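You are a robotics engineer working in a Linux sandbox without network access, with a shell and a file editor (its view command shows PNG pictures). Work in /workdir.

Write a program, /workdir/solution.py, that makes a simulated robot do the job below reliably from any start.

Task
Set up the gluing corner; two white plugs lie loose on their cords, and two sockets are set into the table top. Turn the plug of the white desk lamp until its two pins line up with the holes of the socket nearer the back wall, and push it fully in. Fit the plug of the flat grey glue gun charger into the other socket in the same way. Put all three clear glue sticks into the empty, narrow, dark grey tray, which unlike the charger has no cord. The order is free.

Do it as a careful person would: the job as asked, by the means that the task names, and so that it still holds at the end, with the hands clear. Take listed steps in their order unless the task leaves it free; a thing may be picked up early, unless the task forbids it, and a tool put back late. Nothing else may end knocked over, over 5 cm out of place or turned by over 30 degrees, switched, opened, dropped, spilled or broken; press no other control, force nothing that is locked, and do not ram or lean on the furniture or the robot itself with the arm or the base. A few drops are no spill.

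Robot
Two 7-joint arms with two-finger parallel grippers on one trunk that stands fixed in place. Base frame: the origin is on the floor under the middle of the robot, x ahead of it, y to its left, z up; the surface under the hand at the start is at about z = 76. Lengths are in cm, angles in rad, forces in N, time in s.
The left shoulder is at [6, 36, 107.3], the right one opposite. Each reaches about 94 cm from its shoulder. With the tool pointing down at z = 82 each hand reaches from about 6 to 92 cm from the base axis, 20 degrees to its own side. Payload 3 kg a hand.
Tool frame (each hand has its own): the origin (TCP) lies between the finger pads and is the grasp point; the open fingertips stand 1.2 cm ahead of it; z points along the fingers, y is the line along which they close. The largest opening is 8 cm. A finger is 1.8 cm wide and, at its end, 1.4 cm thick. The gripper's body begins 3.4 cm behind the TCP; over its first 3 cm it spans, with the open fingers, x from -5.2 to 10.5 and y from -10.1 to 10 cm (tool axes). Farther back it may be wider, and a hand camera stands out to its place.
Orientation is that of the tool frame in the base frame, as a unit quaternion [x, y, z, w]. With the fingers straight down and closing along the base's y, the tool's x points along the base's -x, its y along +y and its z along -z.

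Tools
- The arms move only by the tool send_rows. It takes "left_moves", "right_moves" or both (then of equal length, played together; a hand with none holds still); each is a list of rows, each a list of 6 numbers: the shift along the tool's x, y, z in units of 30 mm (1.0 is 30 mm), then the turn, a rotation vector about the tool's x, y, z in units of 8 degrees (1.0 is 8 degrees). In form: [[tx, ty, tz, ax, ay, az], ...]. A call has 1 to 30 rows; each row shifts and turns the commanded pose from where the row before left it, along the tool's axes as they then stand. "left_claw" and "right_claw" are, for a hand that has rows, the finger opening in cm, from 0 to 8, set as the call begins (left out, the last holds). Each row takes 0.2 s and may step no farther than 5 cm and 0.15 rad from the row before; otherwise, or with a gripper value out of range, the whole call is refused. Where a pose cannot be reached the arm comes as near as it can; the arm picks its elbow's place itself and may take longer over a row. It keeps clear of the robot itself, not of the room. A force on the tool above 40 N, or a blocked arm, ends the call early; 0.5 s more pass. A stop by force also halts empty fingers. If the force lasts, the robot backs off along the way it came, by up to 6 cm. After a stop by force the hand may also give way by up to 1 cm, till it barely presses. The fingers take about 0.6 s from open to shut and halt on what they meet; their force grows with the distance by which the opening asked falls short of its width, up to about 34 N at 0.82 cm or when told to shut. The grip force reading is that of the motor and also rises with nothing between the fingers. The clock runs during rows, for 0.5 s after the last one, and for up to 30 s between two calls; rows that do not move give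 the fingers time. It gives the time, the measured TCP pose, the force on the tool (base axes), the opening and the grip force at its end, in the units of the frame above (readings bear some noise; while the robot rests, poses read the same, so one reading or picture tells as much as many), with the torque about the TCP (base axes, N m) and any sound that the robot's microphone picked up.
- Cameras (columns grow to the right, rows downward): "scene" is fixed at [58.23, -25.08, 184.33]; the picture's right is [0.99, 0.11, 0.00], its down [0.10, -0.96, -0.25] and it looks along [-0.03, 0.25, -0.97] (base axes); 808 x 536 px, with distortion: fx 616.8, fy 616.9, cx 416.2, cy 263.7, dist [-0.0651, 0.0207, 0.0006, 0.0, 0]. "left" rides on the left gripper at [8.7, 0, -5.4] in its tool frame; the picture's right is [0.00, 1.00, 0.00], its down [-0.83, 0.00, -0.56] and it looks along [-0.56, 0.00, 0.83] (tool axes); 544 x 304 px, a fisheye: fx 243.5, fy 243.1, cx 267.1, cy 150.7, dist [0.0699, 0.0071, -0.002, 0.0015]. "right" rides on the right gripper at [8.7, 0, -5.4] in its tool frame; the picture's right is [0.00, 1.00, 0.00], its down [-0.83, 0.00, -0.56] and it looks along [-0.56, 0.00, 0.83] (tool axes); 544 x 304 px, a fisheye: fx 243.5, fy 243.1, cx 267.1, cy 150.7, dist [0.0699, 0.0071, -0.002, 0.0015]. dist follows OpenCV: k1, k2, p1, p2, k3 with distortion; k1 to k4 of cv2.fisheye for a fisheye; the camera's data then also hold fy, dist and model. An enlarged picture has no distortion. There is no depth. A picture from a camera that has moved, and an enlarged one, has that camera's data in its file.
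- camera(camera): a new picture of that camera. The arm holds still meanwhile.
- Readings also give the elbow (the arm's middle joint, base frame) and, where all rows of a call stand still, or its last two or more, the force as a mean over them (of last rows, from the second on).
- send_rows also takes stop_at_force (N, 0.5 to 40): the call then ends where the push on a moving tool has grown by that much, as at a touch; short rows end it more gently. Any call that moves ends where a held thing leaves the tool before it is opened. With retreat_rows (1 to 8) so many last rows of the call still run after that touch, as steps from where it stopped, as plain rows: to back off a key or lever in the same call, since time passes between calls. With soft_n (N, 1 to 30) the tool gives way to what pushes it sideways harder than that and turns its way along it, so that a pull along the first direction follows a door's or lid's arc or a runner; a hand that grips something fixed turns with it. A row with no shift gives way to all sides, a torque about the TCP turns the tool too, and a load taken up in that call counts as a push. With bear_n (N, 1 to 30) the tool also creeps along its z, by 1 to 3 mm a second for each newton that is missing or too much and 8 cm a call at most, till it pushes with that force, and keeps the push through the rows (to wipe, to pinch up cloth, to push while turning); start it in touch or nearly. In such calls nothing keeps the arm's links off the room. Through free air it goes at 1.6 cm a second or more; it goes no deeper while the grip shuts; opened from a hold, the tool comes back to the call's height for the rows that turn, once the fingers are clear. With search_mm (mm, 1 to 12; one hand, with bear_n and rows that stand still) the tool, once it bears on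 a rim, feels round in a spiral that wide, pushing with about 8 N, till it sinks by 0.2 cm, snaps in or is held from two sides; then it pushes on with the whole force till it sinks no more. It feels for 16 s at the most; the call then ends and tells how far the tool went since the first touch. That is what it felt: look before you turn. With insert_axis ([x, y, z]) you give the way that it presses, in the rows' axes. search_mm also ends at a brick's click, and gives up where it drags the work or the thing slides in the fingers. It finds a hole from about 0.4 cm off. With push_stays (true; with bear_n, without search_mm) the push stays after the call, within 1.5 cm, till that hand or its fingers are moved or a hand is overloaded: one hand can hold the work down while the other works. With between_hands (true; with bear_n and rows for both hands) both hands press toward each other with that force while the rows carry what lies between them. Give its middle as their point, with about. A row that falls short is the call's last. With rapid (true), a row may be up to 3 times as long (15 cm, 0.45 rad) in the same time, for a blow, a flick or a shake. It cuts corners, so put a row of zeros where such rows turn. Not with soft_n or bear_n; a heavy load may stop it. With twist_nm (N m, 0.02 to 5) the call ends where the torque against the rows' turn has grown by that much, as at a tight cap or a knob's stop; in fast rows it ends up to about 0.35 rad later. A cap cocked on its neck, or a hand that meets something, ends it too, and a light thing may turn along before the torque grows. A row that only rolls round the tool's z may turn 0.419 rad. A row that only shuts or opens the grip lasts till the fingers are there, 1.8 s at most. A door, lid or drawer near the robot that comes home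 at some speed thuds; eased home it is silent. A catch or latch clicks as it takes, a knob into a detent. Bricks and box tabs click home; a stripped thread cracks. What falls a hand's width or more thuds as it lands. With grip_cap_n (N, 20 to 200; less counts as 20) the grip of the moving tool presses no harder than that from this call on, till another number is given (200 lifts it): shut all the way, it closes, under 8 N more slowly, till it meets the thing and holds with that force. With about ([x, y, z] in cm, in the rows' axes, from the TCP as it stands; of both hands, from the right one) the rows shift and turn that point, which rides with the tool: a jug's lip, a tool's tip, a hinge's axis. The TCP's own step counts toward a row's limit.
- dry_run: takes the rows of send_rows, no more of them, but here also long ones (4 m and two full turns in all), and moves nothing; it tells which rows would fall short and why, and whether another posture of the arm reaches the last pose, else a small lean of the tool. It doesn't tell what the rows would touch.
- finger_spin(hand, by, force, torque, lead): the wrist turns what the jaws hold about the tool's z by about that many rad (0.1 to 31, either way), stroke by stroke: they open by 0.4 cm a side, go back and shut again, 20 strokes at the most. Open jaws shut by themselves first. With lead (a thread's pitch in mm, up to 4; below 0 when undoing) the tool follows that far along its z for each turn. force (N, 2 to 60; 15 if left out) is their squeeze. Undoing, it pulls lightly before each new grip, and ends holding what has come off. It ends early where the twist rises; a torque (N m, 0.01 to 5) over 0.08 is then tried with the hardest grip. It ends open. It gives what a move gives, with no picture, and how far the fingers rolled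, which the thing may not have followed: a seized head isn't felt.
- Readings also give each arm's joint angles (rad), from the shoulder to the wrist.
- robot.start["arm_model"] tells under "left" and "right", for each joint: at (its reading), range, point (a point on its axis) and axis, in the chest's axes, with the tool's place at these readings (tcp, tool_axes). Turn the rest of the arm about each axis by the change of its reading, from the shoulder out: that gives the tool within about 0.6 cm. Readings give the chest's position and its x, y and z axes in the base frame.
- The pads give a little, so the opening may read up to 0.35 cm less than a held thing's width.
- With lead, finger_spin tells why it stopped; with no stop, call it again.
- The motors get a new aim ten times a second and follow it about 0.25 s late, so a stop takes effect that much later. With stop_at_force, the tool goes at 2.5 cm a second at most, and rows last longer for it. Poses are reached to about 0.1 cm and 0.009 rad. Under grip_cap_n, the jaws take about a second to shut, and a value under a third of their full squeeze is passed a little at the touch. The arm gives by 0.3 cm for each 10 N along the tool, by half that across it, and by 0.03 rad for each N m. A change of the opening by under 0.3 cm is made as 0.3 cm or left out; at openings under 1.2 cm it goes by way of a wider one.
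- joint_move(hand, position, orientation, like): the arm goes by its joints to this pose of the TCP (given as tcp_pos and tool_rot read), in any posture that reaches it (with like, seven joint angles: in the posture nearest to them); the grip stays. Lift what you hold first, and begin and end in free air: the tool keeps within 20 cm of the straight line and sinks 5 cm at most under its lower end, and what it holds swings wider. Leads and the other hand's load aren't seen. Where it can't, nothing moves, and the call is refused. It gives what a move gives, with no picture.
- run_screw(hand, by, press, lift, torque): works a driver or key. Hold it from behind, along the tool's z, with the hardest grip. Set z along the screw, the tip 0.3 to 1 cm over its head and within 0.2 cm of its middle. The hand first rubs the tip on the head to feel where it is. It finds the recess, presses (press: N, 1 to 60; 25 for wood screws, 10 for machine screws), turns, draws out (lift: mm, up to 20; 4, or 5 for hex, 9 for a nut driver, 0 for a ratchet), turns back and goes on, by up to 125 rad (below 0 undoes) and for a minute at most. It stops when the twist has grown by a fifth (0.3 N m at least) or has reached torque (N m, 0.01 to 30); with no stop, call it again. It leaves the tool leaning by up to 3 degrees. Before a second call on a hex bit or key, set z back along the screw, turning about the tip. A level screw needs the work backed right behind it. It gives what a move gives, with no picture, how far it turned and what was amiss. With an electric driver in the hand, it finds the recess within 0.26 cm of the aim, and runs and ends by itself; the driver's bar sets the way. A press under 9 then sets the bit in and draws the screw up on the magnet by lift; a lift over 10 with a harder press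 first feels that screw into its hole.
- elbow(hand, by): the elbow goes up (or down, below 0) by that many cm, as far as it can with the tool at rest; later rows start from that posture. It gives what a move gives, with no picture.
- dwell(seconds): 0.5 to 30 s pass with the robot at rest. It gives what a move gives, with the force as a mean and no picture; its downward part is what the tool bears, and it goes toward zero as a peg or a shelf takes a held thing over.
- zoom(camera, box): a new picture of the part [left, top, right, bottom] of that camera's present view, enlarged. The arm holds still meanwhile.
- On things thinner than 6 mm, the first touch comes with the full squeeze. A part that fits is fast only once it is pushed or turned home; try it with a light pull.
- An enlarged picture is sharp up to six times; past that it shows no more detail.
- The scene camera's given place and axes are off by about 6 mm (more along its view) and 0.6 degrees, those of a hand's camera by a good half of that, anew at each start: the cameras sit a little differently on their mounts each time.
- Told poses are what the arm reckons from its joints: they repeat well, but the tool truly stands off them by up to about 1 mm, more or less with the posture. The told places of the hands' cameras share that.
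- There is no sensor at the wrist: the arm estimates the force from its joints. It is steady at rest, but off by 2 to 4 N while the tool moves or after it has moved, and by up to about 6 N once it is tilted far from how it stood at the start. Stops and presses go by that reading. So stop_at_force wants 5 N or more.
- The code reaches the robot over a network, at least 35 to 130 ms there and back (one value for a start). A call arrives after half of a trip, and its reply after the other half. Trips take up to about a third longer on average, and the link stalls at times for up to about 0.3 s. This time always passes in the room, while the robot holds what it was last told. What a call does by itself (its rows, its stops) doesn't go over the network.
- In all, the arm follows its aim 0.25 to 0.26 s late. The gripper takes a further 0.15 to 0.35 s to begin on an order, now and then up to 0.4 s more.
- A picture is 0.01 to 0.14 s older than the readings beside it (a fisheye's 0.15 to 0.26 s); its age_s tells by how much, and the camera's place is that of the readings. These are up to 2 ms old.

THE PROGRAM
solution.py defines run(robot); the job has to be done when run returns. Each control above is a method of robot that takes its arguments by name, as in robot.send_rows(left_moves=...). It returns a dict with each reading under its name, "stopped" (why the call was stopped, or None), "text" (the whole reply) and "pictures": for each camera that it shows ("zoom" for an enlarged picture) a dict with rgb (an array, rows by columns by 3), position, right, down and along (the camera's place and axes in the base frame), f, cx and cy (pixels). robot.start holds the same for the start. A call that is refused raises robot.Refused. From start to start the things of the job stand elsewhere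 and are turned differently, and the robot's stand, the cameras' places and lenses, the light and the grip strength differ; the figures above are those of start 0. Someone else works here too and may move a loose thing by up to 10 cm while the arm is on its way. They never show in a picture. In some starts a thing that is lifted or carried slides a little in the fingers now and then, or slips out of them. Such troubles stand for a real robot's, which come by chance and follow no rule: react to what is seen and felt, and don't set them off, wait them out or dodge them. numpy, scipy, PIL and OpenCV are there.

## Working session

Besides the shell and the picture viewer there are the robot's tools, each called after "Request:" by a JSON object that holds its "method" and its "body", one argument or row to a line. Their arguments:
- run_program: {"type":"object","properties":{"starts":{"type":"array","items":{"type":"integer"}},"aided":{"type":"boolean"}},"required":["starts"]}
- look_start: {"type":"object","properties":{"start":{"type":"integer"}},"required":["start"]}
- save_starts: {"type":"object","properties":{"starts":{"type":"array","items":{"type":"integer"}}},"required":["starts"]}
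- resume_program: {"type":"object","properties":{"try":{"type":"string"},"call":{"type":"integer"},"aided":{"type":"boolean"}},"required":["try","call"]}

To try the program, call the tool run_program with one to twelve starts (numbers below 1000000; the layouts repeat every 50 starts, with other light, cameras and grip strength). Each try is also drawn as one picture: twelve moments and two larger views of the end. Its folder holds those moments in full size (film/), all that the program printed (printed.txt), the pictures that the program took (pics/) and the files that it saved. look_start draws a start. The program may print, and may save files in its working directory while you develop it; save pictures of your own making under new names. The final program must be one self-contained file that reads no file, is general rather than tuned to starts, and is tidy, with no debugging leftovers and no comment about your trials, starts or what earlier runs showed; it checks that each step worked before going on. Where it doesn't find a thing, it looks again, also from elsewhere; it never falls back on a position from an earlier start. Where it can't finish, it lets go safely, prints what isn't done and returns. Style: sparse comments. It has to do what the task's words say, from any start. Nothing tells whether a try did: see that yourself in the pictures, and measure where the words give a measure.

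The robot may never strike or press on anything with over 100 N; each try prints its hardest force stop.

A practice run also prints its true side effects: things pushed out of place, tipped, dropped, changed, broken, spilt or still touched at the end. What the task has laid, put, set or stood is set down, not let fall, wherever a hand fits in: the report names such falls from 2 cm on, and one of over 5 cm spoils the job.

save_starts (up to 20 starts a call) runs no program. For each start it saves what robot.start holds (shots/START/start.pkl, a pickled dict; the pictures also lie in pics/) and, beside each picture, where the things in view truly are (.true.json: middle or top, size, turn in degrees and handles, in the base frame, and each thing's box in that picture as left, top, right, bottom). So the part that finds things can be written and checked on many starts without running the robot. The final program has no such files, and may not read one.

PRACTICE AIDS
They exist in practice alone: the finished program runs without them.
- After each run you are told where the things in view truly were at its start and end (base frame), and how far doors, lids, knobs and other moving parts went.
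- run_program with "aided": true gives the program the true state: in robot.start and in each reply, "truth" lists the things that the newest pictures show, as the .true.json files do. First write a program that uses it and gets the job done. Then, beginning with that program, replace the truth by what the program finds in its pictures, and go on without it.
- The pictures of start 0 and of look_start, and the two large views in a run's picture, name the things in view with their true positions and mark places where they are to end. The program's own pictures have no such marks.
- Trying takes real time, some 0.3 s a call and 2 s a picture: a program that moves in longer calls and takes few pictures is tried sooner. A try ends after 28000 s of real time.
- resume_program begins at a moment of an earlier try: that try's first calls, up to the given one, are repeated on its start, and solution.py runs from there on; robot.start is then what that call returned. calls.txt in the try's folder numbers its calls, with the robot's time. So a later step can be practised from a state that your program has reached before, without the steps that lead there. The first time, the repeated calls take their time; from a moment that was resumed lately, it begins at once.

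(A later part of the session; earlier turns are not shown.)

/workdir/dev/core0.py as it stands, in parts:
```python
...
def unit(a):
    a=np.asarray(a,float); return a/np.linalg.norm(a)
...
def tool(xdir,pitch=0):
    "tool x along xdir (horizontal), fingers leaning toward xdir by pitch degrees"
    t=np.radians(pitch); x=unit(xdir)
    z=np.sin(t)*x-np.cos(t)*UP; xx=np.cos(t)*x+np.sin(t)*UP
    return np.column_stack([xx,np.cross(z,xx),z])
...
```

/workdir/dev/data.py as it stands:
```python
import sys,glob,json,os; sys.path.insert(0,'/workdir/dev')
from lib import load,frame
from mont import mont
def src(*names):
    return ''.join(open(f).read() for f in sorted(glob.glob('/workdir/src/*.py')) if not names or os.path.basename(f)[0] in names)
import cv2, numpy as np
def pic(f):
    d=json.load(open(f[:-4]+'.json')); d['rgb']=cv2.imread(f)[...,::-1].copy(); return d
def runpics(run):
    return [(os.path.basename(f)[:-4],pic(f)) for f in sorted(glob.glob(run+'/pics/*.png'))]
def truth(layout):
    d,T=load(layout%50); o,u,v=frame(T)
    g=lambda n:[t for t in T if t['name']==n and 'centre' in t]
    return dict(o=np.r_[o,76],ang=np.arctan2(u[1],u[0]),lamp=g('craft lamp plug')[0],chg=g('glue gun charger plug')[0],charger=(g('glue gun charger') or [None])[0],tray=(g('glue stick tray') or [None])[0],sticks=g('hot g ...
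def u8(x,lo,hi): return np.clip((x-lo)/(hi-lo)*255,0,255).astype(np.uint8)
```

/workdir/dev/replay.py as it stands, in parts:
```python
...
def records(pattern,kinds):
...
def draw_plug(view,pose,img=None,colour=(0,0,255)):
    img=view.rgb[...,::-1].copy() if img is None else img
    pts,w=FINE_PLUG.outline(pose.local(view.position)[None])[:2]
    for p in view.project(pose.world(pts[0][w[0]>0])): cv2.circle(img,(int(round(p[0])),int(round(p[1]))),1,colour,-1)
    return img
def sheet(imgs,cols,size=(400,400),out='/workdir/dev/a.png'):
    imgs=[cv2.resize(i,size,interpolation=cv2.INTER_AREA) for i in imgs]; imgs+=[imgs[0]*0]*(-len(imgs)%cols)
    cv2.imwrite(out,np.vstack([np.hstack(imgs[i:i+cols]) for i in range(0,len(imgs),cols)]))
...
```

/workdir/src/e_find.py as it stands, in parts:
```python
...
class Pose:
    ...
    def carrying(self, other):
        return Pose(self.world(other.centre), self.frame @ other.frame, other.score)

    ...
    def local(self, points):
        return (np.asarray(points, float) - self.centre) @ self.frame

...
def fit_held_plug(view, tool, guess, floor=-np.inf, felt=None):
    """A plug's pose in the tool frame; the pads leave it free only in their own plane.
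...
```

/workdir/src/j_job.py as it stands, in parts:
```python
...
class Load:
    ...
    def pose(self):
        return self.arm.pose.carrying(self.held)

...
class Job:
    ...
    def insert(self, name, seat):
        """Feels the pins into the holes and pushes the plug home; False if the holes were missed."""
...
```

```bash
cd /workdir && cat src/e_find.py
```

```text
# ---------------------------------------------------------------- finding things

SOCKET_SPACING = 19.5
PLATE_HALF = np.array([4.2, 4.2])
PLATE_Z = TABLE_Z + 0.9
HOLES = np.array([[0, -0.95, 0], [0, 0.95, 0]])
TRAY_HALF = np.array([6.5, 3.0, 0.9])
CHARGER_HALF = np.array([5.9, 3.3, 1.05])
CHARGER_RIMS = [((5.9, 3.3), -1.0), ((5.9, 3.3), 0.1), ((4.9, 2.85), 1.05), ((4.55, 2.5), 1.05)]
STICK_HALF, STICK_RADIUS = 5.0, 0.35
# Edges of a finger's black pad, y counted from its gripping face.
PAD_EDGES = np.array([[[0.88, 0.1, 0.93], [0.88, 0.93, 0.93]], [[0.88, 0.93, 0.73], [0.88, 0.93, -0.58]],
                      [[-0.88, 0.1, -0.58], [-0.88, 0.8, -0.58]], [[0.88, 0.8, -0.58], [-0.88, 0.8, -0.58]]])


class Pose:
    def __init__(self, centre, frame, score=0.0):
        self.centre, self.frame, self.score = np.array(centre, float), frame, score

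    def world(self, local):
        return self.centre + np.asarray(local, float) @ self.frame.T

    def carrying(self, other):
        return Pose(self.world(other.centre), self.frame @ other.frame, other.score)

    def inverse(self):
        return Pose(self.local(np.zeros(3)), self.frame.T, self.score)

    def raised(self, height):
        return Pose(self.centre + height * UP, self.frame, self.score)

    def local(self, points):
        return (np.asarray(points, float) - self.centre) @ self.frame

    @property
    def yaw(self):
        return bearing(self.frame[:, 1]) - np.pi / 2

    @property
    def tilt(self):
        return np.arccos(np.clip(self.frame[2, 2], -1, 1))


def rectangle(half, spacing, trim=0.0):
    """Points round a level rectangle, with their outward normals."""
    points, normals = [], []
    for axis, sign in itertools.product((0, 1), (-1, 1)):
        length = half[1 - axis] - trim
        for t in np.linspace(-length, length, int(2 * length / spacing) + 2):
            normals.append(sign * np.eye(3)[axis])
            points.append(normals[-1] * half[axis] + t * np.eye(3)[1 - axis])
    return np.array(points), np.array(normals)


def outline_maps(top, outline, angles, blur, floor, image=None):
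    """For each angle, how clearly a light (above 0) or dark shape lies round each pixel."""
    gy, gx = np.gradient(top.blurred(blur, image))
    level = np.hypot(gx, gy) + floor * top.step / blur
    points, normals = outline
    reach = int(norm(points).max() / top.step) + 2
    maps = []
    for angle in angles:
        turn = yawed(angle - top.angle)
        at = np.rint(points @ turn.T / top.step).astype(int) + reach
        total = 0
        for slope, share in zip((gx, gy), (normals @ turn.T).T):
            kernel = np.zeros((2 * reach + 1,) * 2, np.float32)
            np.add.at(kernel, (at[:, 1], at[:, 0]), -share / len(points))
            total = total + cv2.filter2D(slope / level, -1, kernel, borderType=cv2.BORDER_CONSTANT)
        maps.append(total)
    return np.array(maps)


def filled_maps(top, half, angles, image):
    """For each angle, the mean of an image over an oblong round each pixel."""
    reach = int(norm(half[:2]) / top.step) + 1
    y, x = np.mgrid[-reach:reach + 1, -reach:reach + 1] * top.step
    kernels = [(np.abs(np.dstack([x, y]) @ yawed(angle - top.angle)[:2, :2]) < half[:2]).all(2) for angle in angles]
    return np.array([cv2.filter2D(image.astype(np.float32), -1, kernel / kernel.sum()) for kernel in kernels])


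def peaks(top, maps, angles, apart, count):
    """The best places of a stack of score maps, as level poses."""
    best, found = maps.max(0) * top.seen, []
    for _ in range(count):
        row, column = np.unravel_index(best.argmax(), best.shape)
        if best[row, column] <= 0:
            break
        angle = angles[maps[:, row, column].argmax()]
        found.append(Pose(top.world([column, row]), yawed(angle), best[row, column]))
        cv2.circle(best, (int(column), int(row)), int(apart / top.step), 0, -1)
    return found


def table_candidates(views):
    """Likely places of the pair of sockets, as poses at the far one with x toward the wall."""
    top = TopView(views, [0, 0, PLATE_Z], 0.0, (25, 115), (-105, 75), 0.3)
    angles = np.radians(np.arange(-80, 81, 2.5))
    maps = np.maximum(outline_maps(top, rectangle(PLATE_HALF, top.step, 0.4), angles, 0.3, 0.01), 0)
    maps += np.clip(top.blurred(2.0) - top.blurred(0.7), 0, 0.05) * 3 * (maps > 0.15)
    for k, angle in enumerate(angles):
        shift = heading(angle)[1::-1] * SOCKET_SPACING / top.step
        near = ndimage.shift(maps[k], np.rint(shift), order=0)
        maps[k] = np.sqrt(maps[k] * near)
    return peaks(top, maps, angles, 5.0, 4)


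def fit_socket(view, guess, reach):
    """Refines a socket's place by its plate, its ring and its holes."""
    edge_map = EdgeMap(view, guess.centre, 6.5 + reach)
    points, normals = rectangle(PLATE_HALF - 0.05, 0.8, 0.8)
    points[:, 2] = -0.1
    round_ = heading(np.linspace(0, 2 * np.pi, 16, endpoint=False))
    points = np.concatenate([points, 2.5 * round_, *(hole + 0.28 * round_ for hole in HOLES)])
    tangents = np.cross(UP, np.concatenate([normals, round_, round_, round_]))
    dark = cv2.GaussianBlur(edge_map.grey, (0, 0), 0.7 / edge_map.step)
    dark -= cv2.GaussianBlur(edge_map.grey, (0, 0), 0.15 / edge_map.step)

    def score(x, slack):
        turn, centre = inv(guess.frame @ yawed(x[:, 2])), guess.centre + x[:, None] * [1, 1, 0]
        holes = sample(dark, edge_map.project(centre + HOLES @ turn))
        outline = edge_map.support(centre + points @ turn, tangents @ turn, slack)
        return outline.mean(1) + 0.3 * np.tanh(holes).mean(1)

    line = np.arange(-reach, reach + 0.01, 0.2)
    x = np.array(list(itertools.product(line, line, (-0.04, 0, 0.04))))
    x = x[np.argsort(-score(x, 0.2))[:3]]
    x, _ = climb(lambda x: score(x, 0.1), x, [0.08, 0.08, 0.02])
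    x, value = climb(lambda x: score(x, 0), x[:1], [0.03, 0.03, 0.01])
    return Pose(guess.centre + x[0] * [1, 1, 0], guess.frame @ yawed(x[0, 2]), value[0])


def table_view(views, table, z, step, along=(-74, 9), across=(-14, 64)):
    return TopView(views, [*table.centre[:2], z], table.yaw, along, across, step)


def box_candidates(top, free):
    """Dark, bluish oblongs like the tray and the charger, each with how dark it is inside."""
    angles = np.radians(np.arange(0, 180, 3.0))
    half = (TRAY_HALF + CHARGER_HALF) / 2
    grey, blue = (image - np.median(image[free & top.seen]) for image in (top.grey, top.blurred(0.2, top.blue)))
    tinted = np.clip(blue / 0.05, 0, 1) * np.clip((0.4 - blue) / 0.1, 0, 1)
    dull = 3 * np.clip(blue, -0.05, 0.15) - grey
    maps = np.maximum(*(outline_maps(top, rectangle(size, top.step, 0.4), angles, 0.4, 0.06, dull)
                        for size in (half, CHARGER_HALF + 0.2)))
    maps *= filled_maps(top, half - 0.8, angles, tinted) * free
    inside, outside = (rectangle(half + grow, 0.5)[0] for grow in (-1.2, 2.5))
    found = [box for box in peaks(top, maps, angles, 3.0, 5) if box.score > 0.3]
    for box in found:
        box.dark = (np.percentile(sample(grey, top.pixels(box.world(outside))), 65)
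                    - np.percentile(sample(grey, top.pixels(box.world(inside))), 30))
    return found


def spot(view, points, size):
    """How much darker than its surroundings the darkest of these places is."""
    blur = size / view.pixel(points.reshape(-1, 3)[0])
    px = view.project(points)
    return (sample(view.log_grey(3 * blur), px) - sample(view.log_grey(blur), px)).max(-1)


def lamp_candidates(top):
    """The lamp's round foot, x toward its key."""
    round_ = heading(np.linspace(0, 2 * np.pi, 200, endpoint=False))
    maps = outline_maps(top, (7.6 * round_, round_), [0], 0.35, 0.015)
    dark = top.blurred(1.5) - top.blurred(0.5)
    lamps = peaks(top, maps, [0.0], 4.0, 1)
    for lamp in lamps:
        key = np.max([sample(dark, top.pixels(lamp.world(r * round_))) for r in (4.5, 5, 5.5)], 0).argmax()
        lamp.centre, lamp.frame = lamp.centre - 2 * UP, yawed(bearing(round_[key]))
    return lamps


def fit_level(score, guess, reach):
    """Refines a level pose by a score of (centres, frames, slack)."""
    def value(slack):
        return lambda x: score(guess.centre + x[:, None, :3], inv(guess.frame @ yawed(x[:, 3])), slack)

    along, across = (np.arange(-far, far + 0.01, 0.25) for far in reach)
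    x = np.array(list(itertools.product(along, across, [0], (-0.06, -0.03, 0, 0.03, 0.06))))
    x = x[np.argsort(-value(0.25)(x))[:6]]
    x, _ = climb(value(0.12), x, [0.12, 0.12, 0, 0.015])
    x, values = climb(value(0), x[:3], [0.05, 0.05, 0, 0.008])
    return Pose(guess.centre + x[0, :3], guess.frame @ yawed(x[0, 3]), values[0])


def fit_tray(view, guess, reach):
    """Refines the tray's pose; the score is the share of its outline that parts dark from light."""
    points, normals = rectangle(TRAY_HALF, 0.4, 0.6)
    walls_in_sight = dot(guess.local(view.position) - points, normals) > 0
    points[:, 2] = np.where(walls_in_sight, -1, 1) * TRAY_HALF[2]
    grey = view.log_grey(0.06 / view.pixel(guess.centre))

    def score(centres, turns, slack):
        outer, inner = (sample(grey, view.project(centres + (points + at * normals) @ turns))
                        for at in (0.2 + slack, -0.2 - slack))
        return np.clip((outer - inner) / 0.4, 0, 1).mean(1)

    return fit_level(score, guess, reach)


def fit_charger(view, guess):
    """The charger's pose, x toward its cord: the end without the dot. Its two brass contacts score."""
    edge_map = EdgeMap(view, guess.centre, 9.0)
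    parts = [rectangle(half, 0.7, 0.6) for half, _ in CHARGER_RIMS]
    points = np.concatenate([part[0] + z * UP for part, (_, z) in zip(parts, CHARGER_RIMS)])
    tangents = np.cross(UP, np.concatenate([part[1] for part in parts]))
    charger = fit_level(lambda centres, turns, slack:
                        edge_map.support(centres + points @ turns, tangents @ turns, slack).mean(1), guess, (1, 1))
    top = TopView([view], charger.centre, charger.yaw, (-4, 4), (-2, 2), 0.05)
    brass = top.blurred(0.4, top.blue) - top.blurred(0.08, top.blue)
    contacts = np.minimum(brass[20:60, 36:76], 0.06) + np.minimum(brass[20:60, 84:124], 0.06)
    evidence = max(contacts.max() - 3 * np.percentile(np.abs(brass), 85), 0) / 0.12
    near = np.array(list(itertools.product(np.arange(5.1, 5.9, 0.1), np.arange(-0.4, 0.5, 0.1), [0.1])))
    front, back = (spot(view, charger.world(near * [side, 1, 1]), 0.1) for side in (1, -1))
    return Pose(charger.centre, charger.frame @ yawed(np.pi * (front > back)), charger.score + 0.6 * evidence)


# The ways a plug can lie, as its pitch and its roll about the cord.
PLUG_LIES = ([(pitch, 0) for pitch in (-1.15, -0.75, -0.4, 0, 0.45, 0.85)]
             + [(0, roll) for roll in (-1.57, -1.05, -0.55, 0.55, 1.05, 1.57, np.pi)])


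def plug_candidates(top, free):
    """Smooth, light oblongs like an upright plug, and rings of sharp edges like the rim of a fallen one."""
    grey, blue = (top.blurred(0.6, image) - np.median(image[free]) for image in (top.grey, top.blue))
    free = free & (grey > -0.4) & (np.abs(blue) < 0.055)
    angles = np.radians(np.arange(0, 180, 10.0))
    oblongs = np.maximum(*(outline_maps(top, rectangle(half, top.step, 0.4), angles, 0.2, 0.004) - rarity
                           for half, rarity in ((PLUG_HALF, 0), (PLUG_HALF[::-1], 0.08))))
    oblongs -= np.minimum(8 * top.blurred(0.6, np.abs(top.blurred(0.1) - top.blurred(0.3))), 0.2)
    slopes = np.dstack(np.gradient(top.blurred(0.1) - top.blurred(0.4)))
    slopes /= norm(slopes)[..., None] + 0.008
    disc = cv2.getStructuringElement(cv2.MORPH_ELLIPSE, (9, 9))
    rings = np.mean([ndimage.shift(cv2.dilate(np.abs(slopes @ way) ** 3, disc), np.rint(-2.1 * way / top.step), order=0)
                     for way in heading(np.arange(16) * np.pi / 8)[:, :2]], 0)
    return peaks(top, oblongs * free, angles, 3.0, 5) + peaks(top, (rings[None] - 0.08) * free, angles, 3.0, 5)


def fit_plug(view, guess, reach, scene, known=None):
    """Finds the pose of a plug near a point: upright, fallen or standing in a socket.

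    A known turn counts where the picture hides the cord's sleeve."""
    edge_map, floor = EdgeMap(view, guess, 4.8 + reach), scene.floor
    for socket in scene.sockets.values():
        edge_map.discount(socket.world(rectangle(PLATE_HALF, 0.2)[0]))

    def pose(x):
        frames = yawed(x[:, 2]) @ rot(x[:, 3:4] * [1, 0, 0]) @ rot(x[:, 4:5] * [0, 1, 0])
        points, height = guess + x[:, :2] @ edge_map.axes[:2], rest_height(frames) + x[:, 5]
        return view.at_height(points, floor(view.at_height(points, TABLE_Z + 0.4 + height)) + height), frames

    def score(shape, slack):
        return lambda x: (shape.match(edge_map, *pose(x), slack) - 0.06 * x[:, 3] ** 2
                          - np.minimum(0.15 * x[:, 4] ** 2, 0.04) - 0.015 * np.log1p((x[:, 5] / 0.25) ** 2)
                          - (0 if known is None else 0.12 * (np.cos(x[:, 2] - known) < 0.7)))

    line = np.arange(-reach, reach + 0.01, 0.4)
    yaws = np.arange(24) * np.pi / 12
    starts = []
    for lie, quarter in itertools.product(PLUG_LIES, np.split(yaws, 4)):
        x = np.array([(a, b, yaw, *lie, 0) for a in line for b in line for yaw in quarter])
        starts.append(x[score(ROUGH_PLUG, 0.4)(x).argmax()])
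    x, _ = climb(score(ROUGH_PLUG, 0.25), starts, [0.2, 0.2, 0.1, 0.2, 0.12, 0.1], 5, 30)
    x, _ = climb(score(ROUGH_PLUG, 0.15), x[:14], [0.1, 0.1, 0.06, 0.1, 0.08, 0.15], 5)
    x = np.concatenate([x[:6], x[:3] * [1, 1, 1, -1, -1, 1] + [0, 0, np.pi, 0, 0, 0]])
    x, _ = climb(score(FINE_PLUG, 0.08), x, [0.06, 0.06, 0.04, 0.08, 0.08, 0.3], 8)
    x, values = climb(score(FINE_PLUG, 0), x[:5], [0.02, 0.02, 0.015, 0.03, 0.03, 0.15], 8)
    centres, frames = pose(x)
    found = Pose(centres[0], frames[0], values[0])
    for socket in scene.sockets.values():
        if norm((view.at_height(found.centre, PLATE_Z + 2) - socket.centre)[:2]) < 1.5:
            return max(found, fit_plugged(view, socket), key=lambda plug: plug.score - 0.05 * (plug is found))
    return found


def fit_plugged(view, socket):
    """The pose of a plug whose pins are in a socket's holes, however deep."""
    edge_map = EdgeMap(view, socket.centre + 2 * UP, 5.5)

    def pose(x):
        return socket.world(SEATED + x[:, :3]), socket.frame @ yawed(x[:, 3])

    def score(slack):
        return lambda x: (FINE_PLUG.match(edge_map, *pose(x), slack, PLATE_Z + 0.1) - 0.3 * norm(x[:, :2]) ** 2
                          - np.abs(x[:, 2] - np.clip(x[:, 2], -0.1, PIN_LENGTH)) - np.cos(x[:, 3]) ** 2)

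    x = [(0, 0, height, turn) for height in (0, 0.5, 1.0, 1.5) for turn in (np.pi / 2, -np.pi / 2)]
    x, _ = climb(score(0.12), x, [0.12, 0.12, 0.15, 0.02])
    x, values = climb(score(0), x[:4], [0.04, 0.04, 0.08, 0.01], 8)
    centres, frames = pose(x)
    return Pose(centres[0], frames[0], values[0])


def fit_held_plug(view, tool, guess, floor=-np.inf, felt=None):
    """A plug's pose in the tool frame; the pads leave it free only in their own plane.

    Seen from above, the outline tells little of its pitch: that comes from the guess, or from
    where the pins were felt along the x of a pose."""
    edge_map = EdgeMap(view, tool.world(guess.centre), 4.6, 0.35)
    pinched = guess.frame[:, np.abs(guess.frame[1]).argmax()]
    flush = rot(np.cross(pinched, [0, np.sign(pinched[1]), 0])) @ guess.frame
    from_above = unit(tool.carrying(guess).local(view.position))[2] > 0.8

    def pose(x):
        return guess.centre * [1, 0, 1] + x[:, :3], rot(x[:, 3:]) @ flush

    def score(shape, slack):
        def value(x):
            centres, frames = pose(x)
            doubt = np.log1p((x / [1.5, 0.2, 1.5, 0.06, 0.12 if from_above and not felt else 0.7, 0.06]) ** 2).sum(1)
            if felt:
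                doubt += (felt.local(tool.world(centres + frames @ PIN_ENDS))[:, 0] / 0.25) ** 2
            return shape.match(edge_map, tool.world(centres), tool.frame @ frames, slack, floor) - 0.03 * doubt
        return value

    line = np.arange(-1.5, 1.51, 0.15)
    pitches = np.radians(np.arange(-40, 41, 5))
    x = np.array(list(itertools.product(line, [0], line, [0], pitches, [0])))
    values = score(ROUGH_PLUG, 0.15)(x).reshape(-1, len(pitches))
    x = x.reshape(-1, len(pitches), 6)[values.argmax(0), np.arange(len(pitches))]
    x, _ = climb(score(FINE_PLUG, 0.08), x, [0.08, 0.05, 0.08, 0.03, 0.04, 0.03], 9)
    x, values = climb(score(FINE_PLUG, 0), x[:6], [0.03, 0.02, 0.03, 0.005, 0.02, 0.005], 12, 60, 0.8)
    centres, frames = pose(x)
    return Pose(centres[0], frames[0], values[0])


def faint_marks(top, free):
    """Fine detail of the plain surface, and a mask of where the surface is plain."""
    scaled = np.clip((top.grey - np.median(top.grey[free])) * 100 + 170, 0, 255).astype(np.uint8)
    coarse = cv2.medianBlur(scaled, 2 * int(1.0 / top.step) + 1)
    jump = cv2.morphologyEx(coarse, cv2.MORPH_GRADIENT, np.ones((2 * int(0.2 / top.step) + 1,) * 2))
    tint = top.blurred(0.15, top.blue)
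    plain = free & top.seen & (jump < 11) & (np.abs(scaled - coarse.astype(int)) < 28)
    plain &= ndimage.binary_erosion(np.abs(tint - np.percentile(tint[free], 65)) < 0.08, border_value=1,
                                    iterations=int(0.2 / top.step) + 1)
    parts, _ = ndimage.label(plain)
    plain &= (np.bincount(parts.ravel()) * top.step ** 2 > 15)[parts]
    weight = plain.astype(np.float32)
    fine, wide = (top.blurred(cm, top.grey * weight) / (top.blurred(cm, weight) + 1e-6) for cm in (0.08, 0.35))
    return (fine - wide) * weight, weight


def stick_candidates(top, free, angles, count):
    """Faint straight marks that are as long as a glue stick and end there."""
    fine, weight = faint_marks(top, free)
    if not weight.any():
        return []
    noise = np.median(np.abs(fine[weight > 0]))
    height, width = fine.shape
    size = int(np.hypot(height, width))
    cells = lambda cm: int(round(cm / top.step))
    across = lambda image: cv2.blur(image, (1, cells(0.55) * 2 + 1))
    maps = []
    for angle in angles:
        warp = cv2.getRotationMatrix2D((width / 2, height / 2), np.degrees(angle - top.angle), 1)
        warp[:, 2] += (size - np.array([width, height])) / 2
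        piece, valid = (cv2.blur(cv2.warpAffine(image, warp, (size, size)), (cells(1.0) * 2 + 1, 1))
                        for image in (fine, weight))
        inner, known = ([np.roll(image, cells(at), 1) for at in (-4, -2, 0, 2, 4)] for image in (piece, valid))
        mean, share = sum(inner) / np.maximum(sum(known), 3), across(sum(known) / 5)
        power = across(mean * mean)
        misfit = across(sum((part - mean * w) ** 2 for part, w in zip(inner, known))) / 5
        beyond = sum(np.abs(across(np.roll(piece, cells(at), 1) * mean)) for at in (-6.4, 6.4))
        beside = np.minimum(np.roll(power, cells(1.3), 0), np.roll(power, -cells(1.3), 0))
        value = (power - misfit - beyond) / (power + 2 * beside + noise ** 2 + (power / 0.04) ** 2 + 1e-9)
        value *= power / (cv2.dilate(power, np.ones((cells(2), 1))) + 1e-12) * np.minimum(share + 0.1, 1)
        maps.append(cv2.warpAffine(value, warp, (width, height), flags=cv2.WARP_INVERSE_MAP | 1) * free)
    found = []
    for stick in peaks(top, np.array(maps), angles, 1.2, 4 * count):
        if all(segment_gap(stick, other) > 1.0 for other in found):
            found.append(stick)
    return found[:count]


def segment_gap(a, b):
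    """Mean distance of one stick's middle part from another stick's line."""
    local = b.local(a.world(np.outer((-2, 0, 2), [1, 0, 0])))
    return box_distance(local[:, :2], np.array([STICK_HALF, 0])).mean()


def fit_stick(view, guess):
    """Refines a stick's place; the score tells how crisp and how well bounded its mark is."""
    step = 0.05
    top = TopView([view], guess.centre, guess.yaw, (-9, 9.01), (-3, 3.01), step)
    fine, weight = faint_marks(top, top.seen)
    along, across = np.arange(-180, 181) * step, np.arange(-40, 41) * step

    def strip(image, slope):
        px = np.stack(np.broadcast_arrays(along + 9, across[:, None] + 3 + slope * along), -1)
        return sample(image, px / step)

    def profile(patch, valid, span):
        return (patch * valid)[:, span].sum(1) / (valid[:, span].sum(1) + 10)

    middle, core = np.abs(along) < 4, np.abs(across) < 1.0
    slope = max(np.linspace(-0.08, 0.08, 33),
                key=lambda s: norm(np.diff(profile(strip(fine, s), strip(weight, s), middle))[core[1:]]))
    patch, valid = strip(fine, slope), strip(weight, slope)
    shape = profile(patch, valid, middle)
    crisp = shape - ndimage.gaussian_filter1d(shape, 0.1 / step)
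    energy = ndimage.uniform_filter1d(crisp ** 2, int(0.9 / step))
    offset = across[(ndimage.gaussian_filter1d(energy, 4) * core).argmax()]
    near = np.abs(across - offset) < 0.6
    presence = crisp[near] @ patch[near] / (crisp[near] @ shape[near] + 1e-12)
    evidence = np.clip(presence - 0.5, -0.6, 0.6) * valid[near].mean(0) ** 2
    fit = ndimage.uniform_filter1d(evidence, int(2 * STICK_HALF / step) + 1, mode="constant")
    shift = along[(fit - 0.001 * along ** 2 - (np.abs(along) > 2)).argmax()]
    inside = np.abs(along - shift) < STICK_HALF
    ends = np.abs(np.abs(along - shift) - STICK_HALF - 1.5) < 1.2
    known = valid[near].mean(0) ** 2
    bounded = (evidence[inside].sum() / (known[inside].sum() + 1)
               - (evidence + 0.5 * known)[ends].sum() / (known[ends].sum() + 1))
    floor = np.median(np.abs(crisp[np.abs(across - offset) > 0.9])) + 1e-4
    yellow = strip(np.log((top.rgb[..., 1] + 6) / (top.rgb[..., 2] + 6)), slope)
    sides = [(np.abs(across - offset - s) < 0.3)[:, None] & inside & (valid > 0.9) for s in (-1, 1)]
    border = abs(np.median(yellow[sides[0]]) - np.median(yellow[sides[1]])) if min(map(np.sum, sides)) > 500 else 0
    score = min(crisp[near].std() / floor / 7, shape[near].std() / 0.01, bounded / 0.35, 0.02 / (border + 1e-6), 1)
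    return Pose(guess.world([shift, offset + slope * shift, 0]), guess.frame @ yawed(slope), score)
```

```bash
cd /workdir && cat dev/t_h4.py; cat dev/build.py; cat dev/ed.py; cat dev/sl.sh; cat dev/sum.sh
```

```text
# held-plug fit accuracy over recorded runs: error of the pin ends and of the tilt
from replay import *
from multiprocessing import Pool
def one(run):
    out=[]
    for r in records(os.path.basename(run),['held']):
        h=fit_held_plug(r.view,r.tool,r.held,r.floor,r.felt); p=r.tool.carrying(h); t=nearest(r,'plug',p.centre)
        if not t or norm(t['centre']-p.centre)>3: continue
        g=r.tool.carrying(r.held); e=p.world([0,0,-0.95])-t['centre']
        out.append((r.start,r.n,np.degrees(p.tilt)-t['tilt'],np.degrees(g.tilt)-t['tilt'],norm(e[:2]),e[2],h.score,unit(g.local(r.view.position))[2],np.degrees(rotvec(h.frame@r.held.frame.T))[1],bool(r.felt),t['tilt']))
    return out
if __name__=='__main__':
    runs=[r for p in sys.argv[1:] for r in sorted(glob.glob('/workdir/runs/'+p))]
    A=np.array(sum(Pool(2).map(one,runs),[])); np.save('held.npy',A)
    print(len(A),'tilt err pct',np.percentile(abs(A[:,2]),[50,90,95,99]),'xy',np.percentile(A[:,4],[50,90,99]),'z',np.percentile(abs(A[:,5]),[50,90,99]),'n>6',(abs(A[:,2])>6).sum())
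    for a in A[abs(A[:,2])>6]: print('%d/%d err %.0f guess %.0f xy %.2f z %.2f s %.2f above %.2f moved %.0f felt %d true %d'%tuple(a))
import sys,glob
s=''.join(open(f).read() for f in sorted(glob.glob('/workdir/src/*.py')))
if 'final' in sys.argv: s=''.join(l for l in s.splitlines(True) if not l.rstrip().endswith('# dbg'))
else: s+=open('/workdir/dev/dbg.py').read()
if 'nosticks' in sys.argv: s+='STICK_COUNT=0\nScene.read_sticks=lambda *a,**k:None\n'
compile(s,'solution.py','exec')
open('/workdir/solution.py','w').write(s); print(len(s.splitlines()),'lines')
import os; os.chdir('/workdir')
def sub(p,a,b,n=1):
    s=open(p).read(); assert s.count(a)>=1,(p,a); open(p,'w').write(s.replace(a,b) if n==0 else s.replace(a,b,n))
def between(p,a,b,new):
    s=open(p).read(); i=s.index(a); j=s.index(b,i) if b else len(s); open(p,'w').write(s[:i]+new+s[j:])
A,B,C,D,E,F,G,H,I,J=['src/'+n+'.py' for n in 'a_geom b_kin c_cam d_fit e_find f_cord g_robot h_plan i_scene j_job'.split()]
#!/bin/bash
# sl.sh RUN : short log
f=$(ls -d /workdir/runs/$1*| head -1)/log.txt
grep "STEP\|SETBACK\|\] plan\|\] tug\|\] pinch\|TRUTH craft\|stopped\|leant\|\] pivoted\|\] pressed\|\] end \|plug seen${2:+\|$2}" $f | grep -v "stopped.*touch\|stopped.*stop_at" | sed 's/      TRUTH craft lamp plug/ T/; s/      TRUTH glue gun charger plug/ Tc/; s/stopped: stopped in//; s/(right hand): the force on the tool//; s/ [0-9]*s\]/]/; s/plan right/plan/' | cut -c1-120
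#!/bin/bash
# sum.sh BATCH: steps and setbacks of each run
for d in /workdir/runs/$1*; do echo "== $(basename $d): $(grep "STEP\|SETBACK\|\] pivot \|passed its limit\|left the tool\|press lean\|searched" $d/log.txt | sed 's/^\[\([0-9]*\) [0-9]*s\] */\1:/; s/STEP //; s/SETBACK /!/; s/stopped:.*limit at \([0-9]*\) N.*/\1N/; s/stopped:.*left the tool.*/SLIP/; s/pivot tilt.*/pivot/; s/press lean.*/press/' | tr '\n' ' ')"; grep -h "Not done\|Giving\|Error" $d/printed.txt; done
```

```bash
cd /workdir && python3 - <<'E'
import sys; sys.path.insert(0,'dev'); from ed import *
sub(E,"0.12 if from_above and not felt else 0.7, 0.06])","0.7 if felt else 0.12 if from_above else 0.2, 0.06])")
E
python3 dev/build.py; cd dev; cat replay.py | head -40; cp held.npy held0.npy; time OMP_NUM_THREADS=1 python3 t_h4.py '05[345]_*'
```

```text
2708 lines
import sys,time,pickle,types; sys.path.insert(0,'/workdir/dev')
from data import *
exec(src())
def note(*a): pass
check=dump=note_call=note
np.set_printoptions(precision=2,suppress=True,linewidth=170)
def records(pattern,kinds):
    for run in sorted(glob.glob(f'/workdir/runs/{pattern}')):
        if not os.path.exists(run+'/dump.pkl'): continue
        if not os.path.exists(run+'/keys.json'):
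            json.dump({int(cv2.imread(f)[::7,::11].astype(int).sum()):f for f in glob.glob(run+'/pics/*.png')},open(run+'/keys.json','w'))
        keys=json.load(open(run+'/keys.json'))
        def make(x):
            t,v=x
            if t=='view':
                o=View.__new__(View); vars(o).update(v); o.cache={}; o.file=keys[str(v['key'])]; o.rgb=cv2.imread(o.file)[...,::-1].copy(); return o
            if t=='pose': return Pose(*v)
            if t=='scene':
                o=Scene(make(v['table'])); vars(o).update({k:make(w) for k,w in v.items()}); return o
            if t=='dict': return {k:make(w) for k,w in v.items()}
            if t=='list': return [make(w) for w in v]
            return v
        with open(run+'/dump.pkl','rb') as f:
            while True:
                try: kind,n,tr,things=pickle.load(f)
                except EOFError: break
                if kind in kinds:
                    try: r=types.SimpleNamespace(**make(things))
                    except (KeyError,TypeError): break
                    r.kind,r.n,r.truth,r.run=kind,n,tr or [],os.path.basename(run); r.start=int(run.split('start')[-1]); yield r
def nearest(r,name,p):
    T=[t for t in r.truth if t['name'].endswith(name) and 'centre' in t and t.get('size')]
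    return min(T,key=lambda t:norm(np.array(t['centre'])-p)) if T else None
def draw_plug(view,pose,img=None,colour=(0,0,255)):
    img=view.rgb[...,::-1].copy() if img is None else img
    pts,w=FINE_PLUG.outline(pose.local(view.position)[None])[:2]
    for p in view.project(pose.world(pts[0][w[0]>0])): cv2.circle(img,(int(round(p[0])),int(round(p[1]))),1,colour,-1)
    return img
def sheet(imgs,cols,size=(400,400),out='/workdir/dev/a.png'):
    imgs=[cv2.resize(i,size,interpolation=cv2.INTER_AREA) for i in imgs]; imgs+=[imgs[0]*0]*(-len(imgs)%cols)
473 tilt err pct [ 0.88  3.21  4.51 10.64] xy [0.09 0.18 0.31] z [0.06 0.16 0.38] n>6 15
616/190 err -9 guess -2 xy 0.14 z 0.05 s 0.45 above 0.93 moved 7 felt 1 true 16
616/193 err -8 guess -10 xy 0.18 z 0.10 s 0.43 above 0.86 moved -1 felt 0 true 10
616/207 err -7 guess -9 xy 0.20 z 0.12 s 0.43 above 0.86 moved 2 felt 0 true 9
616/209 err -9 guess -9 xy 0.15 z -0.03 s 0.42 above 0.84 moved 0 felt 0 true 10
616/218 err -9 guess -9 xy 0.11 z -0.47 s 0.40 above 0.84 moved -2 felt 0 true 11
616/584 err 8 guess 2 xy 0.41 z -0.16 s 0.38 above 0.13 moved 12 felt 0 true 2
637/105 err 11 guess 0 xy 0.13 z -0.38 s 0.42 above 0.26 moved 10 felt 0 true 0
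637/110 err 10 guess 0 xy 0.05 z -0.29 s 0.38 above 0.26 moved 10 felt 0 true 0
645/84 err -12 guess -13 xy 0.12 z 0.18 s 0.42 above 0.87 moved -1 felt 0 true 13
645/86 err -13 guess -12 xy 0.18 z 0.21 s 0.44 above 0.88 moved 1 felt 0 true 13
645/93 err -8 guess -11 xy 0.13 z 0.21 s 0.44 above 0.87 moved 3 felt 0 true 12
645/95 err -10 guess -8 xy 0.12 z 0.26 s 0.44 above 0.85 moved -2 felt 0 true 12
645/98 err -12 guess -13 xy 0.18 z 0.24 s 0.41 above 0.86 moved -1 felt 0 true 13
645/100 err -12 guess -12 xy 0.14 z 0.20 s 0.43 above 0.87 moved -0 felt 0 true 13
648/104 err 11 guess 0 xy 0.23 z -0.22 s 0.39 above 0.24 moved 11 felt 0 true 0
real	3m42.726s
user	6m29.986s
sys	0m12.824s
```

```bash
cd /workdir/dev && cat > t_h5.py <<'E'
from replay import *
imgs=[]
for spec in sys.argv[1:]:
    run,n=spec.split(':')
    for r in records(run,['held']):
        if r.n==int(n):
            h=fit_held_plug(r.view,r.tool,r.held,r.floor,r.felt)
            imgs+=[r.view.rgb[...,::-1].copy(),draw_plug(r.view,r.tool.carrying(h),draw_plug(r.view,r.tool.carrying(r.held),None,(0,255,0)))]
            print(spec,h.centre,r.held.centre,h.score,r.held.score)
sheet(imgs,2,(760,425))
E
python3 t_h5.py '*637:105' '*648:104'
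```

```text
*637:105 [0.44 0.01 1.03] [0.45 0.01 0.7 ] 0.41967171080482657 0.39881758036489173
*648:104 [ 0.34 -0.05  0.61] [ 0.2  -0.03  0.49] 0.38822813770720455 0.5135600378951545
```

View /workdir/dev/a.png

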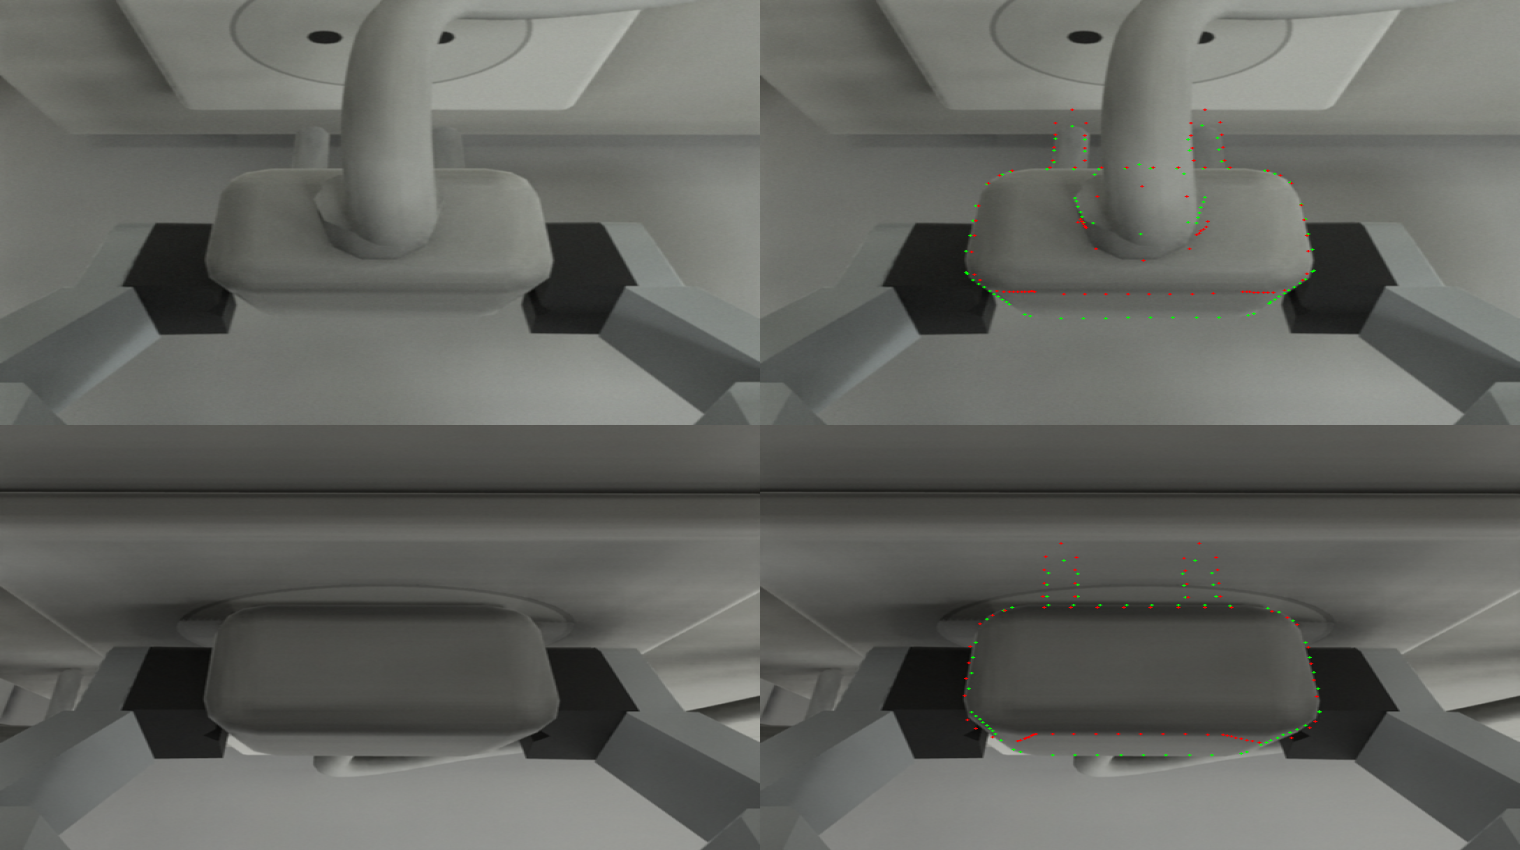

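```bash
cd /workdir && cat src/d_fit.py
```

```text
# ---------------------------------------------------------------- outline fitting

class EdgeMap:
    """The sharp edges that a picture shows round one place, sorted by direction."""

    BINS = 16

    def __init__(self, view, centre, radius, unseen=0.0):
        self.eye = view.position
        along = unit(centre - self.eye)
        right = unit(np.cross(view.axes[1], along))
        self.axes = np.array([right, np.cross(along, right), along])
        pixel = view.pixel(centre)
        self.step = max(0.7 * pixel, radius / 150)
        self.half = int(radius / self.step)
        self.focal = norm(centre - self.eye) / self.step
        line = np.arange(-self.half, self.half + 1) * self.step
        px = view.project(centre + line[None, :, None] * right + line[:, None, None] * self.axes[1])
        self.seen = ((px > 3) & (px < view.size - 4)).all(-1)
        self.grey = sample(view.log_grey(0.4 * self.step / pixel), px)
        self.width = max(1.0, 1.1 * pixel / self.step)
        fine, wide = (np.abs([cv2.filter2D(self.grey, -1, self.kernel(k, s * self.width))
                              for k in range(self.BINS)]) for s in (1, 2.2))
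        response = np.maximum(fine - 0.8 * wide, 0)
        reach = np.ones((2 * int(2 * self.width) + 1,) * 2)
        noise = np.median(np.abs(fine - wide)[:, self.seen])
        level = cv2.dilate(response.max(0), reach) + 3 * noise + 0.0005
        self.sharp = np.where(self.seen, (response / level) ** 2, np.float32(unseen))
        self.spreads = {}

    def kernel(self, k, width):
        angle = np.pi * k / self.BINS
        y, x = np.mgrid[-12:13, -12:13]
        across, along = x * np.cos(angle) + y * np.sin(angle), y * np.cos(angle) - x * np.sin(angle)
        kernel = across * np.exp(-0.5 * (across / width) ** 2 - 0.5 * (along / 3.5) ** 2)
        return (kernel / (kernel * across).sum()).astype(np.float32)

    def discount(self, points):
        """Lets the edges through these points, which belong to something else, count for little."""
        mask = np.zeros(self.seen.shape, np.uint8)
        for column, row in np.clip(self.project(points), -99, 9999):
            cv2.circle(mask, (int(column), int(row)), int(0.35 / self.step), 1, -1)
        self.sharp = np.where(mask, np.minimum(self.sharp, 0.2), self.sharp)

    def spread(self, slack):
        if slack not in self.spreads:
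            maps = self.sharp
            n = int(slack / self.step)
            if n:
                bowl = -0.7 * (np.arange(-n, n + 1) / (n + 0.5)) ** 2
                maps = ndimage.grey_dilation(maps, structure=bowl[None, None])
                maps = ndimage.grey_dilation(maps, structure=bowl[None, :, None])
            self.spreads[slack] = maps
        return self.spreads[slack]

    def project(self, points):
        local = (points - self.eye) @ self.axes.T
        return local[..., :2] / local[..., 2:] * self.focal + self.half

    def support(self, points, tangents, slack):
        """How well an edge runs through each point along its tangent, from 0 to 1."""
        px = self.project(points)
        way = self.project(points + 0.05 * tangents) - px
        k = np.rint(np.arctan2(way[..., 0], -way[..., 1]) / np.pi * self.BINS).astype(int) % self.BINS
        maps = self.spread(slack)
        px = np.clip(px, 0, 2 * self.half)
        px[..., 1] += k * maps.shape[1]
        return sample(maps.reshape(-1, maps.shape[2]), px)


def climb(score, starts, spread, rounds=6, tries=40, shrink=0.7):
    """Improves each start by a narrowing random search; returns them, best first, with scores."""
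    random = np.random.default_rng(0)
    best = np.array(starts, float, ndmin=2)
    count, size = best.shape
    steps = np.tile(np.diag(np.broadcast_to(spread, size).astype(float)), (count, 1, 1))
    mean, rows, elite = best.copy(), np.arange(count), max(tries // 6, 3)
    for _ in range(rounds):
        trials = mean[:, None] + random.standard_normal((count, tries, steps.shape[1])) @ steps
        trials[:, 0], trials[:, 1] = best, mean
        values = score(trials.reshape(-1, size)).reshape(count, tries)
        order = np.argsort(-values, axis=1)[:, :elite]
        chosen = trials[rows[:, None], order]
        moved = (chosen - mean[:, None]) * 0.5 / np.sqrt(elite)
        steps = np.linalg.qr(np.concatenate([steps * shrink, moved], 1), mode="r")
        best, mean, top = chosen[:, 0], chosen.mean(1), values[rows, order[:, 0]]
    order = np.argsort(-top)
    return best[order], top[order]


PLUG_HALF = np.array([1.8, 2.0, 1.2])
PLUG_ROUND, PIN_RADIUS = 0.62, 0.21
PIN_LENGTH, PIN_TIPS = 1.9, np.array([[-0.95, 0, -3.1], [0.95, 0, -3.1]])
PIN_ENDS = np.array([0, 0, -2.9])
SEATED = np.array([0, 0, PLUG_HALF[2]])
SLEEVE_END, SLEEVE_RADIUS = np.array([0, -3.35, 0.15]), 0.55


def box_edges(half, counts):
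    """Points on a box's edges, each with its direction, outward diagonal and share of length."""
    rows = []
    for axis, count in enumerate(counts):
        for signs in itertools.product((-1, 1), repeat=2):
            out = np.insert(np.array(signs, float), axis, 0)
            way = np.eye(3)[axis]
            for t in (np.arange(count) + 0.5) / count * 2 - 1:
                rows.append([*(out + t * way) * half, *way, *out, 2 * half[axis] / count])
    rows = np.array(rows)
    return rows[:, :3], rows[:, 3:6], rows[:, 6:9], rows[:, 9]


class PlugShape:
    """Outline of a plug: a rounded box with pins toward -z and the cord's sleeve toward -y."""

    def __init__(self, density):
        core = PLUG_HALF - PLUG_ROUND
        points, ways, outs, lengths = box_edges(core, (density, density, density // 2))
        rows = [(*point, *way, length, PLUG_ROUND) for point, way, length in zip(points, ways, lengths)]
        corners = np.repeat(list(itertools.product((-1, 1), repeat=3)), 3, 0)
        rows += [(*corner * core, *unit(corner * (1 + np.eye(3)[k % 3])), 0.25, PLUG_ROUND)
                 for k, corner in enumerate(corners)]
        self.outs = np.concatenate([outs, corners])
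        self.domed = np.arange(len(rows)) >= len(outs)
        count = density // 2 + 1
        for side in (-1, 1):
            rows += [(0, y, SLEEVE_END[2], 0, side, 0, 2.2 / count, SLEEVE_RADIUS) for y in np.linspace(-2.2, -3.2, count)]
            rows += [(x, 0, z, 0, 0, side, 1.6 / count, PIN_RADIUS)
                     for x in PIN_TIPS[:, 0] for z in np.linspace(-1.45, -2.75, count)]
        for x, z, _ in heading(np.linspace(0, 2 * np.pi, density, endpoint=False)):
            rows.append((*SLEEVE_END + SLEEVE_RADIUS * np.array([x, 0, z]), -z, 0, x, 2.5 / density, 0))
        rows += [(*(tip + PIN_RADIUS * UP), 0, 0, -1, 0.8, PIN_RADIUS) for tip in PIN_TIPS]
        self.domed = np.r_[self.domed, np.arange(len(self.outs), len(rows)) >= len(rows) - 2]
        rows = np.array(rows)
        self.points, self.ways, self.lengths, self.radii = rows[:, :3], rows[:, 3:6], rows[:, 6], rows[:, 7:]

    def outline(self, eye):
        """For eyes in the plug's frame: outline points, weights, tangents and the length that should stand out."""
        sight = unit(eye[:, None] - self.points)
        normal, n = np.cross(self.ways, sight), len(self.outs)
        weight = norm(normal) * self.lengths
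        normal = unit(normal)
        normal[:, self.domed] = np.cross(sight[:, self.domed], normal[:, self.domed])
        normal[:, :n] *= np.sign(dot(normal[:, :n], self.outs))[..., None]
        weight[:, :n] *= (normal[:, :n] * self.outs).min(-1) > -1e-6
        points = self.points + self.radii * normal
        planes = (np.multiply.outer((-1, 1), PLUG_HALF - 0.06)[:, None, None] - points[:, n:]) / (sight[:, n:] + 1e-9)
        enter, leave = planes.min(0).max(-1), planes.max(0).min(-1)
        weight[:, n:] *= np.maximum(enter, 0) > leave
        faint = dot(weight[:, n:], (enter < leave) & (self.points[n:, 1] < 0))
        return points, weight, np.cross(normal, sight), weight.sum(1) - 0.65 * faint

    def match(self, edge_map, centres, frames, slack, floor=-np.inf):
        """How well a picture's edges follow the outline above a floor, for each pose."""
        points, weight, tangents, length = self.outline(turned(inv(frames), edge_map.eye - centres))
        points = points @ inv(frames) + centres[:, None]
        sunk = weight * (points[..., 2] < floor)
        followed = dot(edge_map.support(points, tangents @ inv(frames), slack), weight - sunk)
        return 2 * followed / (length - sunk.sum(1) + 19)


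ROUGH_PLUG, FINE_PLUG = PlugShape(4), PlugShape(8)


def rest_height(frames):
    """Height of a plug's middle over the level surface that it rests on."""
    up = frames[..., 2, :]
    body = np.abs(up) @ (PLUG_HALF - PLUG_ROUND) + PLUG_ROUND
    return np.maximum(np.maximum(body, (-up @ PIN_TIPS.T).max(-1)), SLEEVE_RADIUS - up @ SLEEVE_END)
```

```bash
cd /workdir && python3 - <<'E'
import sys; sys.path.insert(0,'dev'); from ed import *
sub(E,"0.7 if felt else 0.12 if from_above else 0.2, 0.06])","0.7 if felt else 0.12, 0.06])")
sub(E,"    from_above = unit(tool.carrying(guess).local(view.position))[2] > 0.8\n","")
sub(E,"""    Seen from above, the outline tells little of its pitch: that comes from the guess, or from
    where the pins were felt along the x of a pose.""","""    The outline tells little of its pitch: that comes from the guess, or from where the pins were
    felt along the x of a pose.""")
E
python3 dev/build.py; cd dev; time OMP_NUM_THREADS=1 python3 t_h4.py '05[345]_*'
```

```text
2707 lines
473 tilt err pct [ 0.87  3.19  4.38 10.35] xy [0.09 0.18 0.31] z [0.06 0.16 0.36] n>6 14
616/182 err 9 guess 8 xy 0.21 z -0.23 s 0.35 above 0.09 moved 0 felt 0 true 2
616/190 err -9 guess -2 xy 0.14 z 0.05 s 0.45 above 0.93 moved 7 felt 1 true 16
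616/193 err -8 guess -10 xy 0.18 z 0.10 s 0.43 above 0.86 moved -1 felt 0 true 10
616/207 err -7 guess -9 xy 0.20 z 0.12 s 0.43 above 0.86 moved 2 felt 0 true 9
616/209 err -9 guess -9 xy 0.15 z -0.03 s 0.42 above 0.84 moved 0 felt 0 true 10
616/218 err -9 guess -9 xy 0.11 z -0.47 s 0.40 above 0.84 moved -2 felt 0 true 11
637/110 err 10 guess 0 xy 0.06 z -0.29 s 0.36 above 0.26 moved 10 felt 0 true 0
645/84 err -12 guess -13 xy 0.12 z 0.18 s 0.42 above 0.87 moved -1 felt 0 true 13
645/86 err -13 guess -12 xy 0.18 z 0.21 s 0.44 above 0.88 moved 1 felt 0 true 13
645/93 err -8 guess -11 xy 0.13 z 0.21 s 0.44 above 0.87 moved 3 felt 0 true 12
645/95 err -10 guess -8 xy 0.12 z 0.26 s 0.44 above 0.85 moved -2 felt 0 true 12
645/98 err -12 guess -13 xy 0.18 z 0.24 s 0.41 above 0.86 moved -1 felt 0 true 13
645/100 err -12 guess -12 xy 0.14 z 0.20 s 0.43 above 0.87 moved -0 felt 0 true 13
648/104 err 11 guess 0 xy 0.23 z -0.22 s 0.37 above 0.24 moved 11 felt 0 true 0
real	3m51.050s
user	6m41.161s
sys	0m13.552s
```

```bash
cd /workdir && dev/sum.sh 054_start636; grep -n "tray" runs/054_start636/log.txt | cut -c1-150 | head -30; ls runs/054_start636
```

```text
== 054_start636: 20:sticks 28:!the tray is not where it was 45:lamp 86:charger 124:sticks 131:!the tray is not where it was 150:sticks 157:!the tray is not where it was 180:sticks 
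24:[28 47s] tray [-2.80 0.86 0.00] 0.53 0.56
25:[28 47s]       TRUTH glue stick tray err [-2.02 0.54 0.10] z 76.90 yaw err 3.50 tilt 0.00 true 0
27:[28 47s] SETBACK the tray is not where it was
133:[131 230s] tray [-2.83 0.94 0.00] 0.51 0.56
134:[131 230s]       TRUTH glue stick tray err [-2.05 0.62 0.10] z 76.90 yaw err 3.60 tilt 0.00 true 0
136:[131 230s] SETBACK the tray is not where it was
152:[157 272s] tray [-1.41 0.66 0.00] 0.49 0.56
153:[157 272s]       TRUTH glue stick tray err [-0.63 0.34 0.10] z 76.90 yaw err 6.78 tilt 0.00 true 0
155:[157 272s] SETBACK the tray is not where it was
171:[187 333s] tray [-0.69 0.51 0.00] 0.65 0.56
172:[187 333s]       TRUTH glue stick tray err [0.08 0.19 0.10] z 76.90 yaw err 0.76 tilt 0.00 true 0
181:[199 353s] tray [0.22 0.43 0.00] 0.75 0.56
182:[199 353s]       TRUTH glue stick tray err [0.21 0.12 0.10] z 76.90 yaw err -0.19 tilt 0.00 true 0
191:[212 370s] tray [0.06 -0.10 0.00] 0.67 0.56
192:[212 370s]       TRUTH glue stick tray err [0.36 0.02 0.10] z 76.90 yaw err -0.73 tilt 0.00 true 0
calls.txt
dump.pkl
film
film.png
keys.json
log.txt
pics
printed.txt
solution.py
```

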